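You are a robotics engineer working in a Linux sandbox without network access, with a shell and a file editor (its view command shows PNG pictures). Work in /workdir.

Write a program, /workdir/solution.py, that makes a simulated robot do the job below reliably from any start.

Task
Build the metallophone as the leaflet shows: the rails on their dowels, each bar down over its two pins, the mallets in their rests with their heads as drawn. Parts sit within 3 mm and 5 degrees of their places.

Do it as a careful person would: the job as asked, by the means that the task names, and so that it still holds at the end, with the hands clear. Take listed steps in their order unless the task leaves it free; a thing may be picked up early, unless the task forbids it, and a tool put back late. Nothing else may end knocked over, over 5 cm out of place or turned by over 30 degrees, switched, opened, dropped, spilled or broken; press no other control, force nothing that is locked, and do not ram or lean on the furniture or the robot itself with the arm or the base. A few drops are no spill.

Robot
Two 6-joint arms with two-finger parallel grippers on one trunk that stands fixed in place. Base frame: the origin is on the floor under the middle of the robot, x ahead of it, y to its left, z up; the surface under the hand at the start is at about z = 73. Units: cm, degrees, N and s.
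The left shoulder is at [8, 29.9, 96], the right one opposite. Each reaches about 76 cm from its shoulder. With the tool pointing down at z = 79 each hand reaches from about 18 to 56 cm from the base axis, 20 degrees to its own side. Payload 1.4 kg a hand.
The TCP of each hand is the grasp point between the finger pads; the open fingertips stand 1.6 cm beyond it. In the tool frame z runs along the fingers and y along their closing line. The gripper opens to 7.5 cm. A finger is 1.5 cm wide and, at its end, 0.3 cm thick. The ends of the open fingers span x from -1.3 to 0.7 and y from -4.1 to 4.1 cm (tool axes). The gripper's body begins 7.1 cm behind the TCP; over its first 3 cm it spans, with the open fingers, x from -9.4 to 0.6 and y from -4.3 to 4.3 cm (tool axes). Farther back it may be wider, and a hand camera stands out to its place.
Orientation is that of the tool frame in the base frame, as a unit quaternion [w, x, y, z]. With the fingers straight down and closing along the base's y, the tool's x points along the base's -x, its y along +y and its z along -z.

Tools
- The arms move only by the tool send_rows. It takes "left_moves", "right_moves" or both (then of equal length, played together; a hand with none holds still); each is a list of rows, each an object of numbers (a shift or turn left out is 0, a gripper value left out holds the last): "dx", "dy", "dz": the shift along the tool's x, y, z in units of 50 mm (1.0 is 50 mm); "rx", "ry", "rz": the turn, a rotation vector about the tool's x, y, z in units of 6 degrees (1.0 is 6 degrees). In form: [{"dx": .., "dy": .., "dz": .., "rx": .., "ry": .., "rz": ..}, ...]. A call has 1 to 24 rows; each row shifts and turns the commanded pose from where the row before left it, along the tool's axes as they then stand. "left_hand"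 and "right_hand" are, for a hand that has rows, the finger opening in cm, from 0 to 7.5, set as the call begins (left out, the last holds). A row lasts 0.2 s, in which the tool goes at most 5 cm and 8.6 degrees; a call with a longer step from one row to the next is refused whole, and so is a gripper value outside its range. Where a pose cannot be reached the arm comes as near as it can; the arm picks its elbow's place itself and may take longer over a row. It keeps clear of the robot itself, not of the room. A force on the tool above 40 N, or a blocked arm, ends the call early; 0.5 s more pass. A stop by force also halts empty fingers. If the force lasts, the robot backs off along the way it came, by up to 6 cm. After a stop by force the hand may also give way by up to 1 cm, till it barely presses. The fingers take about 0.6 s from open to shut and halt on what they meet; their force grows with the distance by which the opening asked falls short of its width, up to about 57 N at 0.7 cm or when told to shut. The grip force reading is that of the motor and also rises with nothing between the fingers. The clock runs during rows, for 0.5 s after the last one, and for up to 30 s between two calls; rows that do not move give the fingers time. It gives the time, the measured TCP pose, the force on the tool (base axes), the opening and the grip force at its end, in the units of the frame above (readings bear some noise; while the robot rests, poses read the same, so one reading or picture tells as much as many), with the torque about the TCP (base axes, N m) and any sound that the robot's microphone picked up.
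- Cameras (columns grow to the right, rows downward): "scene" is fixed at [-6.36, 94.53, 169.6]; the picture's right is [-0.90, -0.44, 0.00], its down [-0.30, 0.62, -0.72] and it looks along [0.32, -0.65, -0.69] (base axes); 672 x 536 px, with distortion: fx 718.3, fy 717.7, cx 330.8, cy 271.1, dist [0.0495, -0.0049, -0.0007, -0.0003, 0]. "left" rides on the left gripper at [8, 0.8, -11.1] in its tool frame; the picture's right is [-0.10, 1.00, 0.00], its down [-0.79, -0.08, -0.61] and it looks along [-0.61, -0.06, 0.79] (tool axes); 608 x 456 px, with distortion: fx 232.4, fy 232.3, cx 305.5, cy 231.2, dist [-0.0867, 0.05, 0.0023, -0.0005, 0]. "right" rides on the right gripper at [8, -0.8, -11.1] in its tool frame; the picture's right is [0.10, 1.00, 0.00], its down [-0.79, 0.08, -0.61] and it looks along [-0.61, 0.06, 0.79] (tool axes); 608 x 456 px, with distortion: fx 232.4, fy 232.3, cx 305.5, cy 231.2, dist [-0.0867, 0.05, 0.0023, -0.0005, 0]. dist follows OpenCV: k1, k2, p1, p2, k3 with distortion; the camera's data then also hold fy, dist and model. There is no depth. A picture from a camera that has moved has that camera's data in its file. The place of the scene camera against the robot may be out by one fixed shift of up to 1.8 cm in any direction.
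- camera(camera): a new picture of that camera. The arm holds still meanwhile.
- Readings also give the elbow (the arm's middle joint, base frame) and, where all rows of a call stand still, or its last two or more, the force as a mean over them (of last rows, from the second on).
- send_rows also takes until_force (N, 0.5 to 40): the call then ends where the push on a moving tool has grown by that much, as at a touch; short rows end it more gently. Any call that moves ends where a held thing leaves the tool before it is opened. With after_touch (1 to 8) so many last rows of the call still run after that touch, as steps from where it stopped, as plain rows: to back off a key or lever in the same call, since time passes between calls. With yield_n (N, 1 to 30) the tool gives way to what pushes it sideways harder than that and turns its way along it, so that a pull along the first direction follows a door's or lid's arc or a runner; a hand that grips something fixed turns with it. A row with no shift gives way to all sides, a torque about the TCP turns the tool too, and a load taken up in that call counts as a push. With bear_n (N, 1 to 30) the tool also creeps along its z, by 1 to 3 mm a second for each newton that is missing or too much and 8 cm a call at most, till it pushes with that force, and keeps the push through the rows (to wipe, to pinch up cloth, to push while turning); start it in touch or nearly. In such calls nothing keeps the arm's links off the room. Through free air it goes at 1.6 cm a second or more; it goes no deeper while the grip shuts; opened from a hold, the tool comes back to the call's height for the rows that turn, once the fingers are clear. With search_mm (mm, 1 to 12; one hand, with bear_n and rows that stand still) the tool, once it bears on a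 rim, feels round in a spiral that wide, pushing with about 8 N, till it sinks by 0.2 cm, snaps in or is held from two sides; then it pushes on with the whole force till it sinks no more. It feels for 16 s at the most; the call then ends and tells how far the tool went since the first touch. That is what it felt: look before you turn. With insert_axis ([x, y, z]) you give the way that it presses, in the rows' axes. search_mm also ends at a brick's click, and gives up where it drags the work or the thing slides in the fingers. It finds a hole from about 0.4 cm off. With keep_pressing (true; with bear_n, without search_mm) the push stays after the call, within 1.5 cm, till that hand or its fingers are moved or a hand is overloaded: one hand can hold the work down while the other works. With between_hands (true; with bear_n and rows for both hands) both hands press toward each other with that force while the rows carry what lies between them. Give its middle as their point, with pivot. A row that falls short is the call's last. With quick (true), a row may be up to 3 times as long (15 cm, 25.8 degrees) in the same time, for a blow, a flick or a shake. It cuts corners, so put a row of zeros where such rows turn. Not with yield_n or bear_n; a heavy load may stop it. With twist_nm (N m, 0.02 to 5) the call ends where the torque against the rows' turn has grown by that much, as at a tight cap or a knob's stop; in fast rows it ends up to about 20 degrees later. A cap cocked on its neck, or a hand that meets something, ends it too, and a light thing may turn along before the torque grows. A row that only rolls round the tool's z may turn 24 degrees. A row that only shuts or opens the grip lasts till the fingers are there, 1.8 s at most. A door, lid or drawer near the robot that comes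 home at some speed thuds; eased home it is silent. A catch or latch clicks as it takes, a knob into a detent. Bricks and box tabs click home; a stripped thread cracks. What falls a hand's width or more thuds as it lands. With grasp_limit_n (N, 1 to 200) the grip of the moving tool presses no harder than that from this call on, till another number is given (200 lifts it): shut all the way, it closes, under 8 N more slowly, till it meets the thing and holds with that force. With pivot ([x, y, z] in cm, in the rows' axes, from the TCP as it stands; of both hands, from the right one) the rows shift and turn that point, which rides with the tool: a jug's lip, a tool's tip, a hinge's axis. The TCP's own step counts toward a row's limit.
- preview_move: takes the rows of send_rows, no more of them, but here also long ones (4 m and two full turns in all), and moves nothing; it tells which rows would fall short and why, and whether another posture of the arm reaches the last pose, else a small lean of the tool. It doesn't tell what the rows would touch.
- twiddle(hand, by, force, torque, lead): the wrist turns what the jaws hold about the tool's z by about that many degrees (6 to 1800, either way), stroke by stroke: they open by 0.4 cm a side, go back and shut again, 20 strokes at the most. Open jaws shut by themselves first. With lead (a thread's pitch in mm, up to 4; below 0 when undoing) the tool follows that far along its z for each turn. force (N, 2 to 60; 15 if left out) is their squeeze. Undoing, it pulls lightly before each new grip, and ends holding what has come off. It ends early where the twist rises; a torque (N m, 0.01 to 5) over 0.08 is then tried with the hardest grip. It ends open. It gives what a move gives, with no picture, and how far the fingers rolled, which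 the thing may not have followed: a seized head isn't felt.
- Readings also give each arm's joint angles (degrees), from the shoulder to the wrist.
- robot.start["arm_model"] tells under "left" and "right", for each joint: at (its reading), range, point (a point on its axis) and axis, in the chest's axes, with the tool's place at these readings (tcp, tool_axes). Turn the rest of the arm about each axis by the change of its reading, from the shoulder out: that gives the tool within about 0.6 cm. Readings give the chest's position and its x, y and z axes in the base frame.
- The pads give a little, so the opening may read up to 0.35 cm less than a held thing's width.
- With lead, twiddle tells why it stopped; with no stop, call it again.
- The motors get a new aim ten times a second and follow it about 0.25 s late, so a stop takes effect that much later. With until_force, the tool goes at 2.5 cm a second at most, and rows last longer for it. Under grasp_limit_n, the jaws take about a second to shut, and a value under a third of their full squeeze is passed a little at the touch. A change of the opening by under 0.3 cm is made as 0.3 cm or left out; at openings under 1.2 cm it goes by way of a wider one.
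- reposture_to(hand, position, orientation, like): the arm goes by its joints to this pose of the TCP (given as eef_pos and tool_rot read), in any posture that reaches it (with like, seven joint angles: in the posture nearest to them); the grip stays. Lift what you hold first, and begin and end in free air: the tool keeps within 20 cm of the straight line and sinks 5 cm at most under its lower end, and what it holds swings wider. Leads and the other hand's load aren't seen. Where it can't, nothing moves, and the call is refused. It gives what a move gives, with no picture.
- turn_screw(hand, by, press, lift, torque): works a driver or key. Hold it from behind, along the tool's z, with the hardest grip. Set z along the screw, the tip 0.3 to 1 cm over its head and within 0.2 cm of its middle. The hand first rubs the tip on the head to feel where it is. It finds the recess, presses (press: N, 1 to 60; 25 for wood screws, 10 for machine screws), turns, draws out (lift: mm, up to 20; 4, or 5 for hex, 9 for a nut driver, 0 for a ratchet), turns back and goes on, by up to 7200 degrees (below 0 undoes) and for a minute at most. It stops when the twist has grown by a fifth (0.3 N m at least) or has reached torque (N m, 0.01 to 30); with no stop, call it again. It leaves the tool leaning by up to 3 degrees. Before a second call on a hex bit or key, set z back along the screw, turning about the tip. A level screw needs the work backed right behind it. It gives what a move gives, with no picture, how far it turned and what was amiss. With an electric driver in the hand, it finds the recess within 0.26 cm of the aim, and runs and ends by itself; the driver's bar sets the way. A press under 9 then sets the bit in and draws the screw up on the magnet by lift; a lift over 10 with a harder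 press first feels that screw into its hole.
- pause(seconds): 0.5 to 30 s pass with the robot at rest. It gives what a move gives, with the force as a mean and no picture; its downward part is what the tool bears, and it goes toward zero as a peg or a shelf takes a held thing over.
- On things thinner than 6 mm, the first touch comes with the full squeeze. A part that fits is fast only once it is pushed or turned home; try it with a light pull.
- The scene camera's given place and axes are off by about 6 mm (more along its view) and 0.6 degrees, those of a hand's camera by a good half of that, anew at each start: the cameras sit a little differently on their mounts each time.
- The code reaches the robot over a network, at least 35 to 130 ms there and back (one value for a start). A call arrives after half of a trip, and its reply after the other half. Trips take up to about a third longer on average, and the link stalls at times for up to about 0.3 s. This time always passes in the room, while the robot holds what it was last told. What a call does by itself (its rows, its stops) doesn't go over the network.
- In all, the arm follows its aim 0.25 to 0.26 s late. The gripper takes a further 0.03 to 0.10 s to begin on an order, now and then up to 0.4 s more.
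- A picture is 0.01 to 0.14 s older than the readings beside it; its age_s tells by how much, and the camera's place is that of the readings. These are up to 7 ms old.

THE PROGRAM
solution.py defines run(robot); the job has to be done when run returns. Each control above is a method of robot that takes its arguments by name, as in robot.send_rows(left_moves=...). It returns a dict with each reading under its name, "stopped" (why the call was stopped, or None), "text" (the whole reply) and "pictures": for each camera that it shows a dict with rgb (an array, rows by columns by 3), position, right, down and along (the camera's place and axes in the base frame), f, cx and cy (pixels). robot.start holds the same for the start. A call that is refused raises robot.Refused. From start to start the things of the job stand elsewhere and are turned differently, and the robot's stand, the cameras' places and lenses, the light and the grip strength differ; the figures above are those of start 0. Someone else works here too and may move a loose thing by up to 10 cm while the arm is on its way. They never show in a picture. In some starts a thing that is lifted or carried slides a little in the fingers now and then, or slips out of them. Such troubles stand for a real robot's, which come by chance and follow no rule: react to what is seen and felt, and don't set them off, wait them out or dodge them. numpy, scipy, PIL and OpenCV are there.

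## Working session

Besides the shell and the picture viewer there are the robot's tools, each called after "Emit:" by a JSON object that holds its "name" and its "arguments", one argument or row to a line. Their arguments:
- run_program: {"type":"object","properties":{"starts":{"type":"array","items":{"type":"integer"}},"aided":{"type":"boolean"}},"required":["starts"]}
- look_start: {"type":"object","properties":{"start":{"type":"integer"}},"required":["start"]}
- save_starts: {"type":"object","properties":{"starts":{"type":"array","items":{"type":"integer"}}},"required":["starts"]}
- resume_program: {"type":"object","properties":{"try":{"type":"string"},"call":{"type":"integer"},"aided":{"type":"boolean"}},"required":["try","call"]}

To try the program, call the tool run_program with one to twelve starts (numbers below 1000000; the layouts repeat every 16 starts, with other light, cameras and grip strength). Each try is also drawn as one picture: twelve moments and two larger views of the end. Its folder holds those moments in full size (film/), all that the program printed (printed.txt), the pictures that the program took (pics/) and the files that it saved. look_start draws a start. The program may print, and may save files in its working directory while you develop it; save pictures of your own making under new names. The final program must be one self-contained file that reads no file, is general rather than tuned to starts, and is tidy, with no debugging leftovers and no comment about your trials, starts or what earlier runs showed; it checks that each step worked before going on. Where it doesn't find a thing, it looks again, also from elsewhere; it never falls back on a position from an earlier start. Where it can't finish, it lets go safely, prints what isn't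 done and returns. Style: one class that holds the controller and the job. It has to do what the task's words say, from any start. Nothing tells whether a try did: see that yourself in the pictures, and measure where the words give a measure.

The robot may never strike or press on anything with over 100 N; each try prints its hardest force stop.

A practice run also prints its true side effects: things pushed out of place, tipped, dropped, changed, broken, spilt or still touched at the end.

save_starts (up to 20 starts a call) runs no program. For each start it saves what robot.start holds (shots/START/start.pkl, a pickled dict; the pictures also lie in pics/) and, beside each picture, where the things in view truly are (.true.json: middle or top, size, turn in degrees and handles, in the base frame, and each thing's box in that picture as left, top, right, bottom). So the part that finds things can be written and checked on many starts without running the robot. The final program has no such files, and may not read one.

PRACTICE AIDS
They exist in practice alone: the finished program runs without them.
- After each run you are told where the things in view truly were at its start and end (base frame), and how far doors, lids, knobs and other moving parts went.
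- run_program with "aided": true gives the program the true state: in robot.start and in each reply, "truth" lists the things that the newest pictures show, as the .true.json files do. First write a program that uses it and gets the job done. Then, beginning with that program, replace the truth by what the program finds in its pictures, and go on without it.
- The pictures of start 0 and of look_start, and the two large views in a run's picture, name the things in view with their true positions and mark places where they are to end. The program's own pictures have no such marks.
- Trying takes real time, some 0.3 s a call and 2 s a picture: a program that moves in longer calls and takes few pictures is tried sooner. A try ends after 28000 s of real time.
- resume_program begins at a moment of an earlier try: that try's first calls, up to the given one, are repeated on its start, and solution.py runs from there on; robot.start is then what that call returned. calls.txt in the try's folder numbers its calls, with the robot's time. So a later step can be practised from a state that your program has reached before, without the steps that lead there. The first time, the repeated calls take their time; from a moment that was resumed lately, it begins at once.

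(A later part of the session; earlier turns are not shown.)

Emit:
{"name": "run_program", "arguments": {
  "starts": [0]
}}

```text
start 0: the program ran to its end; ended at 520 s after 276 calls; force stops 0; side effects: none; picture: runs/014_start0/film.png
truly, at the start (base frame, cm): pin rail middle [28.7, 9.0, 75.3], turned -90.0 degrees; pin rail middle [23.5, 9.0, 75.3], turned -90.0 degrees; tone bar middle [39.4, -19.5, 75.3], turned 0.0 degrees; tone bar middle [44.8, 37.5, 75.3], turned 0.0 degrees; tone bar middle [50.2, -19.5, 75.3], turned 0.0 degrees; tone bar middle [34.0, 37.5, 75.3], turned 0.0 degrees; tone bar middle [34.0, -19.5, 75.3], turned 0.0 degrees; tone bar middle [50.2, 37.5, 75.3], turned 0.0 degrees; tone bar middle [44.8, -19.5, 75.3], turned 0.0 degrees; tone bar middle [39.4, 37.5, 75.3], turned 0.0 degrees; lesson mallet middle [25.4, 37.0, 75.4], turned 90.0 degrees; lesson mallet middle [25.4, -19.0, 75.4], turned -90.0 degrees; metallophone work board middle [36.5, 9.0, 74.4], turned -90.0 degrees; metallophone sound box middle [42.3, 9.0, 76.2], turned -90.0 degrees
truly, at the end (base frame, cm): pin rail middle [48.7, 9.3, 78.7], turned -92.0 degrees; pin rail middle [42.4, 9.3, 78.7], turned -88.0 degrees; tone bar middle [45.6, 22.7, 79.1], turned -91.0 degrees; tone bar middle [45.7, 18.9, 79.1], turned -90.0 degrees; tone bar middle [44.2, 16.6, 79.1], turned -90.0 degrees; tone bar middle [34.0, 37.5, 75.3], turned 0.0 degrees; tone bar middle [34.0, -19.5, 75.3], turned 0.0 degrees; tone bar middle [50.2, 37.5, 75.3], turned 0.0 degrees; tone bar middle [44.8, -19.5, 75.3], turned 0.0 degrees; tone bar middle [39.4, 37.5, 75.3], turned 0.0 degrees; lesson mallet middle [25.4, 37.0, 75.4], turned 90.0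 degrees; lesson mallet middle [25.4, -19.0, 75.4], turned -90.0 degrees; yellow choir t-shirt middle [53.0, -45.4, 76.3], its own corners (two of the hem, then the upper outer ends) [[46.4, -45.7, 73.1], [52.0, -45.9, 73.1], [55.8, -55.3, 73.1], [47.2, -37.6, 73.6]], the middle of its top edge [61.2, -46.0, 73.2], 20% lying open; metallophone work board middle [36.5, 9.0, 74.4], turned -90.0 degrees; orange record cloth middle [52.8, 61.3, 75.0], its own corners [[51.5, 60.5, 73.1], [45.5, 54.0, 73.6], [59.5, 55.0, 73.1], [57.0, 68.8, 73.1]], 29% lying open; metallophone sound box middle [42.3, 9.2, 76.2], turned -90.0 degrees
4  372  SEAT FAILED
195  372   watch False w2.05 cam 0.69/433 d0.02/0.1 0.66/0.00 0.68/0.00 slip 0.00/0.0  F1
195  372 ABANDON 2.05
198  382 FIND yellow bar [9.08 5.79 6.98]
206  403   spot yellow bar [7.22 7.32 4.95] 2 tilt 0 0.46/0.59 0.68/0.00 0.79/0.84 cam 0.73/1085 d0.24/0.2 up 0.43
206  403  found True
206  403 ROUTE yellow bar left final c6 t29/29 l22/19  1s
208  409   recheck True cam 0.73/939 d0.08/0.3 0.85/0.92 0.85/0.92 [ 0.04 -0.03  0.   -0.   -0.   -0.04]
210  412   recheck True cam 0.71/930 d0.15/0.1 0.82/0.86 0.82/0.86 [-0.01 -0.01  0.    0.    0.    0.03]
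215  422  PICK FAILED 3.65
215  422 ROUTE yellow bar left final c6 t29/29 l22/19  1s
218  425   recheck True cam 0.73/928 d0.05/0.2 0.83/0.92 0.83/0.92 [ 0.11  0.18 -0.   -0.    0.   -1.58]
220  428   recheck True cam 0.70/896 d0.12/0.2 0.80/0.84 0.81/0.84 [-0.02 -0.    0.   -0.   -0.   -0.04]
225  438  PICK FAILED 3.65
225  438 ROUTE yellow bar left final c6 t29/29 l23/19  1s
228  440   recheck True cam 0.74/916 d0.10/0.2 0.83/0.89 0.82/0.89 [ 0.03 -0.18 -0.    0.    0.   -1.15]
230  443   recheck True cam 0.73/930 d0.13/0.2 0.84/0.86 0.82/0.86 [-0.03  0.01  0.    0.   -0.    0.1 ]
235  453  PICK FAILED 3.65
235  453 ROUTE yellow bar left final c6 t29/29 l23/19  1s
238  456   recheck True cam 0.70/862 d0.07/0.1 0.80/0.91 0.82/0.91 [ 0.04 -0.   -0.   -0.    0.   -0.78]
240  459   recheck True cam 0.69/877 d0.10/0.1 0.83/0.82 0.82/0.82 [-0.03 -0.01  0.    0.   -0.   -0.03]
245  469  PICK FAILED 3.65
245  469 ROUTE yellow bar left final c6 t29/29 l23/19  1s
248  472   recheck True cam 0.73/899 d0.10/0.1 0.84/0.93 0.84/0.93 [ 0.11  0.09 -0.   -0.    0.    1.65]
250  475   recheck True cam 0.72/916 d0.11/0.1 0.84/0.85 0.85/0.85 [-0.02 -0.01  0.    0.    0.   -0.05]
255  485  PICK FAILED 3.65
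255  485 ROUTE yellow bar left final c6 t29/29 l23/19  1s
258  488   recheck True cam 0.73/912 d0.05/0.2 0.84/0.92 0.84/0.92 [ 0.13  0.   -0.   -0.   -0.   -0.35]
260  491   recheck True cam 0.72/916 d0.09/0.2 0.81/0.85 0.83/0.85 [-0.02 -0.01  0.   -0.    0.    0.01]
265  501  PICK FAILED 3.65
265  501 ROUTE yellow bar left final c6 t29/29 l23/19  1s
268  504   recheck True cam 0.73/921 d0.11/0.1 0.85/0.92 0.83/0.92 [ 0.12 -0.04 -0.    0.   -0.   -0.82]
270  507   recheck True cam 0.72/908 d0.03/0.1 0.83/0.83 0.83/0.82 [-0.02  0.    0.   -0.   -0.    0.04]
275  517  PICK FAILED 3.65
Not done: yellow bar, green bar, teal bar, blue bar, purple bar, pink bar, mallet, mallet.
calls 276 pictures 89 clock 520.4
```

```bash
cd /workdir/runs/014_start0; sed -n 13,140p printed.txt | cut -c1-175 | awk '$1<216'
```

```text
 13   36 ROUTE rail left final c2 t0/0 l20/11  0s
 16   44   recheck True cam 0.78/1081 d0.16/0.4 0.84/0.73 0.84/0.73 [-0.02  0.   -0.    0.   -0.   -0.01]
 18   47   recheck True cam 0.77/996 d0.07/0.1 0.83/0.72 0.83/0.73 [ 0.03  0.01 -0.   -0.    0.01 -0.01]
 23   55   watch True w4.07 cam 0.77/1031 d0.08/0.1 0.81/0.71 slip 0.09/0.4  F2
 23   55  route rail left final c1 t0/0 l20/11  0s
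 25   61   watch True w4.07 cam 0.75/389 d0.17/0.3 0.82/0.76 slip 0.01/0.2 off [ 1.2 -2.6 33.7  2.2 -2.6 33.3] F2
 27   63   watch True w4.07 cam 0.77/346 d0.03/0.2 0.74/0.72 slip 0.03/0.4 off [-2.1  1.9 16.4 -0.7  1.8 15.5] F6
 29   66   watch True w4.07 cam 0.75/326 d0.08/0.0 0.75/0.73 slip 0.01/0.0 off [ 1.3 -1.2 19.1 -0.6 -1.1 18.3] F1
 31   68   watch True w4.07 cam 0.76/329 d0.04/0.1 0.75/0.76 slip 0.02/0.1 off [ 0.8 -0.3 15.7 -0.1 -0.3 15.5] F1
 33   71   watch True w4.07 cam 0.77/319 d0.07/0.1 0.73/0.75 slip 0.01/0.1 off [ 1.2 -0.3 12.4  0.4 -0.3 12.3] F3
 33   71   CIRCLE
 35   76   watch True w4.07 cam 0.77/319 d0.03/0.1 0.74/0.75 slip 0.01/0.1 off [ 1.2 -0.2 12.6  0.3 -0.2  9.7] F2
 37   79   watch True w4.07 cam 0.77/326 d0.09/0.1 0.74/0.74 slip 0.02/0.1 off [ 1.2  1.1 18.5  0.5  1.1 15.4] F2
 39   81   watch True w4.07 cam 0.77/341 d0.06/0.2 0.75/0.75 slip 0.01/0.2 off [-0.5 -0.5 19.5 -0.9 -0.4 19.8] F2
 41   84   watch True w4.07 cam 0.75/316 d0.09/0.1 0.72/0.74 slip 0.01/0.3 off [ 1.6 -0.5 17.8  0.8 -0.5 18.3] F5
 43   86   watch True w4.07 cam 0.76/323 d0.11/0.2 0.74/0.74 slip 0.01/0.2 off [ 1.4 -0.5 16.6  0.7 -0.5 16.7] F1
 45   89   watch True w4.07 cam 0.75/331 d0.02/0.1 0.74/0.74 slip 0.01/0.1 off [-0.8 -0.3 16.9  0.4 -0.4 17. ] F1
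 47   91   watch True w4.07 cam 0.76/330 d0.04/0.1 0.71/0.73 slip 0.01/0.1 off [-0.6  0.1  6.6  1.1  0.   6.6] F0
 49   94   watch True w4.07 cam 0.77/361 d0.02/0.0 0.73/0.73 slip 0.02/0.4 off [-0.8  0.5  0.5  0.7  0.5  0.4] F1
 52   98   confirm rail True True cam 0.67/529 d0.14/0.2 0.74/0.71 0.74/0.71 [-1.   0.6  0.   0.5  0.6 -0. ]
 52   98 ROUTE rail left final c7 t5/5 l19/18  0s
 55  104   recheck True cam 0.78/644 d0.09/0.2 0.85/0.80 0.85/0.80 [-0.04 -0.01  0.    0.    0.    0.02]
 57  106   recheck True cam 0.78/589 d0.10/0.1 0.85/0.76 0.84/0.76 [-0.01 -0.    0.    0.   -0.    0.01]
 62  115   watch True w4.07 cam 0.79/612 d0.09/0.2 0.63/0.80 0.56/0.81 slip 0.72/17.6  F2
 62  115  route rail left final c5 t5/13 l20/28  0s
 64  120   watch True w4.07 cam 0.74/811 d0.12/0.2 0.83/0.71 slip 0.62/16.9 off [ 2.8 -1.9 34.1  3.5 -1.9 33.8] F2
 66  123   watch True w4.07 cam 0.76/926 d0.09/0.5 0.68/0.83 slip 0.04/0.1 off [ 1.  -0.6 19.3 -0.4 -0.7 19.9] F1
 68  126   watch True w4.07 cam 0.76/910 d0.03/0.2 0.68/0.84 slip 0.01/0.1 off [ 0.8  0.4 16.8  0.7  0.4 17.8] F1
 70  128   watch True w4.07 cam 0.75/886 d0.03/0.2 0.68/0.83 slip 0.01/0.1 off [-0.3  0.1 14.9 -0.1  0.1 14.8] F1
 72  131   watch True w4.07 cam 0.75/843 d0.03/0.0 0.67/0.84 slip 0.03/0.4 off [-0.6  0.1  5.8 -0.   0.1  4.8] F2
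 74  133   watch True w4.07 cam 0.75/806 d0.03/0.2 0.71/0.85 slip 0.20/6.3 off [-2.5 -0.2  0.2 -1.6 -0.2 -0.7] F1
 77  137   confirm rail True True cam 0.75/1024 d0.06/0.0 0.73/0.79 0.71/0.80 [-0.4  0.4 -0.  -0.2  0.5 -0. ]
 77  137 ROUTE red bar right final c7 t38/38 l26/8  0s
 80  148   recheck True cam 0.65/716 d0.37/0.6 0.83/0.98 0.83/0.98 [-0.08 -0.01 -0.   -0.    0.01 -0.38]
 82  150   recheck True cam 0.61/501 d0.07/0.2 0.73/0.95 0.73/0.95 [-0.01  0.01  0.   -0.   -0.   -0.03]
 87  159   watch True w2.05 cam 0.65/471 d0.08/0.1 0.76/0.87 slip 0.09/1.4  F1
 87  159  route red bar right final c1 t38/39 l24/9  0s
 90  167   watch False w2.01 cam 0.77/755 d0.52/0.8 0.73/0.29 0.72/0.29 slip 0.00/0.0 off [ 0.3 -3.9 29.7  0.3 -3.8 30.4] F2
 90  167  SEAT FAILED
 91  167   watch False w2.01 cam 0.77/755 d0.01/0.0 0.34/0.00 0.44/0.02 slip 0.00/0.0  F2
 91  167 ABANDON 2.01
   !! 92 stopped in row 1 (right hand): the held thing left the tool; the commanded pose is now the measured one clock: 170.3 left_eef_pos: [25.97, 39.89, 97.78] left_tool_rot
 92  170   TRAVEL FAILED [-7.91 15.13  3.74]
 96  181 FIND red bar [ 8.99 12.81  7.53]
100  192   spot red bar [ 7.31 20.7   0.  ] -18 tilt 0 0.86/0.82 0.57/0.50 0.85/0.82 cam 0.78/1140 d0.08/0.5 up 0.22
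100  192  found True
100  192 ROUTE red bar left final c3 t10/10 l24/27 flush 0s
102  196   recheck True cam 0.76/1078 d0.11/0.1 0.80/0.80 0.80/0.79 [-0.01  0.03 -0.    0.    0.    0.23]
104  199   recheck True cam 0.71/886 d0.04/0.2 0.72/0.47 0.72/0.47 [ 0.    0.01 -0.    0.   -0.   -0.04]
109  208   watch True w2.05 cam 0.70/861 d0.07/0.0 0.68/0.46 slip 0.10/0.9  F1
109  208  route red bar left final c0 t9/10 l24/28  0s
111  212   watch True w2.05 cam 0.75/1087 d0.03/0.2 0.82/0.63 slip 0.04/0.3 off [-1.  -0.1 34.4 -1.  -0.4 34.3] F1
113  214   watch True w2.05 cam 0.75/1051 d0.19/0.3 0.73/0.60 slip 0.08/0.3 off [-1.7 -1.  22.  -1.7 -0.6 22.6] F0
115  217   watch True w2.05 cam 0.73/954 d0.03/0.2 0.79/0.55 slip 0.02/0.2 off [-0.9 -0.1 15.4 -0.9 -0.5 15.9] F1
117  220   watch True w2.05 cam 0.74/955 d0.04/0.1 0.73/0.59 slip 0.01/0.2 off [-0.2  0.1 16.7 -0.2 -0.1 17. ] F1
119  222   watch True w2.05 cam 0.73/870 d0.04/0.2 0.78/0.55 slip 0.02/0.2 off [ 0.7  0.3  5.8  0.7 -0.   5.8] F1
121  224   watch True w2.05 cam 0.73/853 d0.02/0.1 0.76/0.54 slip 0.01/0.1 off [0.8 0.4 0.5 0.8 0.  0.5] F2
124  229   confirm red bar True True cam 0.73/1059 d0.09/0.3 0.77/0.89 0.77/0.89 [0.9 0.1 0.  0.9 0.  0. ]
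124  229 ROUTE orange bar left final c0 t10/10 l28/29  0s
127  235   recheck True cam 0.72/514 d0.80/0.8 0.80/0.67 0.79/0.67 [ 0.02  0.12 -0.   -0.    0.    2.55]
129  238   recheck True cam 0.71/500 d0.05/0.2 0.83/0.54 0.83/0.54 [ 0.01  0.01  0.    0.   -0.    0.02]
134  246   watch True w2.09 cam 0.74/498 d0.06/0.1 0.82/0.49 slip 0.13/0.5  F2
134  246  route orange bar left final c0 t10/10 l29/28  0s
136  252   watch True w2.09 cam 0.76/903 d0.11/0.3 0.64/0.61 0.66/0.61 slip 0.15/0.6 off [-0.6  2.7 36.4 -0.6  2.2 37.2] F1
138  255   watch True w2.09 cam 0.77/900 d0.17/0.3 0.63/0.58 0.62/0.59 slip 0.06/0.2 off [-0.  -0.4 21.2 -0.  -0.3 21.5] F1
140  258   watch True w2.09 cam 0.77/892 d0.06/0.0 0.66/0.59 0.68/0.59 slip 0.08/0.2 off [-1.9 -0.9 15.8 -1.9 -0.4 16.3] F1
142  260   watch True w2.09 cam 0.77/872 d0.06/0.1 0.65/0.61 0.66/0.61 slip 0.06/0.2 off [ 0.   0.1 15.   0.   0.2 15.1] F2
144  263   watch True w2.09 cam 0.76/820 d0.03/0.1 0.66/0.60 0.66/0.60 slip 0.04/0.2 off [ 1.  -0.   7.   1.   0.1  6.9] F1
146  265   watch True w2.09 cam 0.74/743 d0.02/0.1 0.71/0.58 slip 0.05/0.1 off [1.6 0.3 0.6 1.6 0.4 0.4] F2
149  269   confirm orange bar True True cam 0.73/890 d0.05/0.2 0.68/0.91 0.68/0.91 [1.7 0.2 0.  1.7 0.4 0. ]
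149  269 ROUTE yellow bar right STOP [-10.  -8.   0.] -90 c10 t2/15 l25/23 flush 2s
153  282   recheck False cam 0.75/139 d0.21/0.7 0.48/0.17 [ 0. -0.  0.  0.  0.  0.]
153  282 FIND yellow bar [ 14.34 -36.08  -0.02]
156  288   spot yellow bar [ 13.65 -28.57   1.2 ] 90 tilt 0 0.58/0.40 0.52/0.69 0.84/0.99 cam 0.74/435 d0.25/0.9 up 0.41
156  288  found True
156  288  PICK FAILED 7.49
156  288 ROUTE yellow bar right final c2 t31/31 l20/11  0s
158  295   recheck True cam 0.75/1052 d0.18/0.6 0.81/0.71 0.81/0.71 [ 0.11 -0.    0.   -0.   -0.01  0.07]
160  298   recheck True cam 0.74/812 d0.09/0.2 0.81/0.59 0.80/0.59 [ 0.05 -0.   -0.    0.    0.01  0.09]
165  306   watch True w2.09 cam 0.75/592 d0.10/0.2 0.86/0.46 slip 0.09/0.5  F1
165  306  route yellow bar right final c0 t32/31 l19/12  0s
168  314   watch False w2.09 cam 0.75/868 d0.25/0.3 0.79/0.28 0.84/0.28 slip 0.00/0.0 off [ 0.9 -1.8 35.3  0.9 -2.  35.3] F0
168  314  SEAT FAILED
169  314   watch False w2.09 cam 0.76/873 d0.03/0.1 0.79/0.29 0.79/0.28 slip 0.00/0.0  F0
169  314 ABANDON 2.09
174  328 FIND yellow bar [-6.  4.  0.]
178  339   spot yellow bar [-5.77  3.45 -0.  ] 90 tilt 0 0.49/0.51 0.40/0.41 0.84/0.95 cam 0.77/1277 d0.11/0.4 up 0.42
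178  339  found True
178  339 ROUTE yellow bar right final c2 t45/45 l23/13 flush 0s
182  350   recheck True cam 0.69/493 d0.50/0.7 0.85/0.88 0.84/0.88 [-0.15 -0.   -0.   -0.    0.01  0.13]
184  353   recheck True cam 0.67/369 d0.03/0.1 0.83/0.79 0.82/0.80 [-0.01 -0.   -0.   -0.    0.    0.03]
189  361   watch True w2.05 cam 0.68/407 d0.12/0.2 0.78/0.63 slip 0.06/0.5  F1
189  361  route yellow bar right final c0 t44/45 l24/13  0s
192  369   watch True w2.05 cam 0.69/781 d0.10/0.2 0.58/0.07 0.85/0.69 slip 2.91/22.6 off [ 3.4  1.6 -3.2  8.6  0.6 22.9] F0
194  372   watch False w2.05 cam 0.69/434 d0.09/0.3 0.76/0.00 slip 0.00/0.0 off [ 0.2 -0.1 20.7  0.2 -0.1 21.1] F1
194  372  SEAT FAILED
195  372   watch False w2.05 cam 0.69/433 d0.02/0.1 0.66/0.00 0.68/0.00 slip 0.00/0.0  F1
195  372 ABANDON 2.05
198  382 FIND yellow bar [9.08 5.79 6.98]
206  403   spot yellow bar [7.22 7.32 4.95] 2 tilt 0 0.46/0.59 0.68/0.00 0.79/0.84 cam 0.73/1085 d0.24/0.2 up 0.43
206  403  found True
206  403 ROUTE yellow bar left final c6 t29/29 l22/19  1s
208  409   recheck True cam 0.73/939 d0.08/0.3 0.85/0.92 0.85/0.92 [ 0.04 -0.03  0.   -0.   -0.   -0.04]
210  412   recheck True cam 0.71/930 d0.15/0.1 0.82/0.86 0.82/0.86 [-0.01 -0.01  0.    0.    0.    0.03]
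215  422  PICK FAILED 3.65
215  422 ROUTE yellow bar left final c6 t29/29 l22/19  1s
```

```bash
cd /workdir; cat > dev/m.py <<'E'
import sys,cv2,numpy as np,glob
run=glob.glob('/workdir/runs/%s*'%sys.argv[1])[0];ims=[]
for n in sys.argv[2:]:
    im=cv2.imread('%s/o%03d.jpg'%(run,int(n)));im=cv2.resize(im[60:760,150:1066],None,fx=.66,fy=.66,interpolation=cv2.INTER_AREA)
    im=(255*(im/255.)**.75).astype(np.uint8);cv2.putText(im,n,(5,25),0,.8,(0,255,255),2);ims.append(im)
c=min(3,len(ims)) if len(ims)!=4 else 2
while len(ims)%c:ims.append(ims[0]*0)
cv2.imwrite('/workdir/v/a.png',np.vstack([np.hstack(ims[i:i+c]) for i in range(0,len(ims),c)]))
E
python dev/m.py 014 62 87 90 189 192 210; grep -n "" runs/014_start0/printed.txt | sed -n 1,12p | cut -c1-150
```

```text
1:  6   11   spot rail [-13.06   0.06  -0.  ] 90 tilt 0 0.84/0.72 0.33/0.48 0.83/0.84 cam 0.72/759 d0.15/0.5 
2:  6   11   spot rail [-7.83  0.03 -0.  ] 90 tilt 0 0.84/0.72 0.39/0.24 0.84/0.71 cam 0.72/759 d0.15/0.5 
3:  6   11   spot red bar [  2.81 -28.4    1.2 ] 90 tilt 0 0.85/1.00 0.73/0.52 0.86/1.00 cam 0.72/759 d0.15/0.5 up 0.21
4:  6   11   spot yellow bar [ 14.34 -36.08  -0.02] 93 tilt 13 0.63/0.35 0.80/0.51 0.49/0.48 cam 0.72/759 d0.15/0.5 up 0.34
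5:  6   11   spot green bar [-2.58 28.52  1.2 ] 90 tilt 0 0.56/0.47 0.47/0.55 0.86/1.00 cam 0.72/759 d0.15/0.5 up 0.59
6:  6   11   spot purple bar [  8.19 -28.4    1.2 ] 90 tilt 0 0.67/0.51 0.65/0.71 0.86/1.00 cam 0.72/759 d0.15/0.5 up 0.04
7:  6   11   spot pink bar [ 2.8  28.52  1.2 ] 90 tilt 0 0.86/1.00 0.86/0.99 0.86/0.99 cam 0.72/759 d0.15/0.5 up 0.24
8:  6   11   spot mallet [-11.1   28.12   1.42] 90 tilt 0 0.49/0.00 0.58/0.61 0.83/0.79 cam 0.72/759 d0.15/0.5 
9:  8   22   spot orange bar [ 8.21 28.54  1.2 ] 90 tilt 0 0.33/0.83 0.31/0.73 0.80/0.79 cam 0.81/819 d0.29/0.6 up 0.14
10:  8   22   spot blue bar [13.59 28.54  1.2 ] 90 tilt 0 0.41/0.43 0.40/0.40 0.85/1.00 cam 0.81/819 d0.29/0.6 up 0.62
11: 11   31   spot teal bar [ -2.57 -28.49   1.2 ] 90 tilt 0 0.86/1.00 0.49/0.47 0.86/1.00 cam 0.77/1166 d0.96/3.2 up 0.18
12: 11   31   spot mallet [-11.1  -28.07   1.42] -90 tilt 0 0.59/0.38 0.52/0.35 0.83/1.00 cam 0.77/1166 d0.96/3.2 
```

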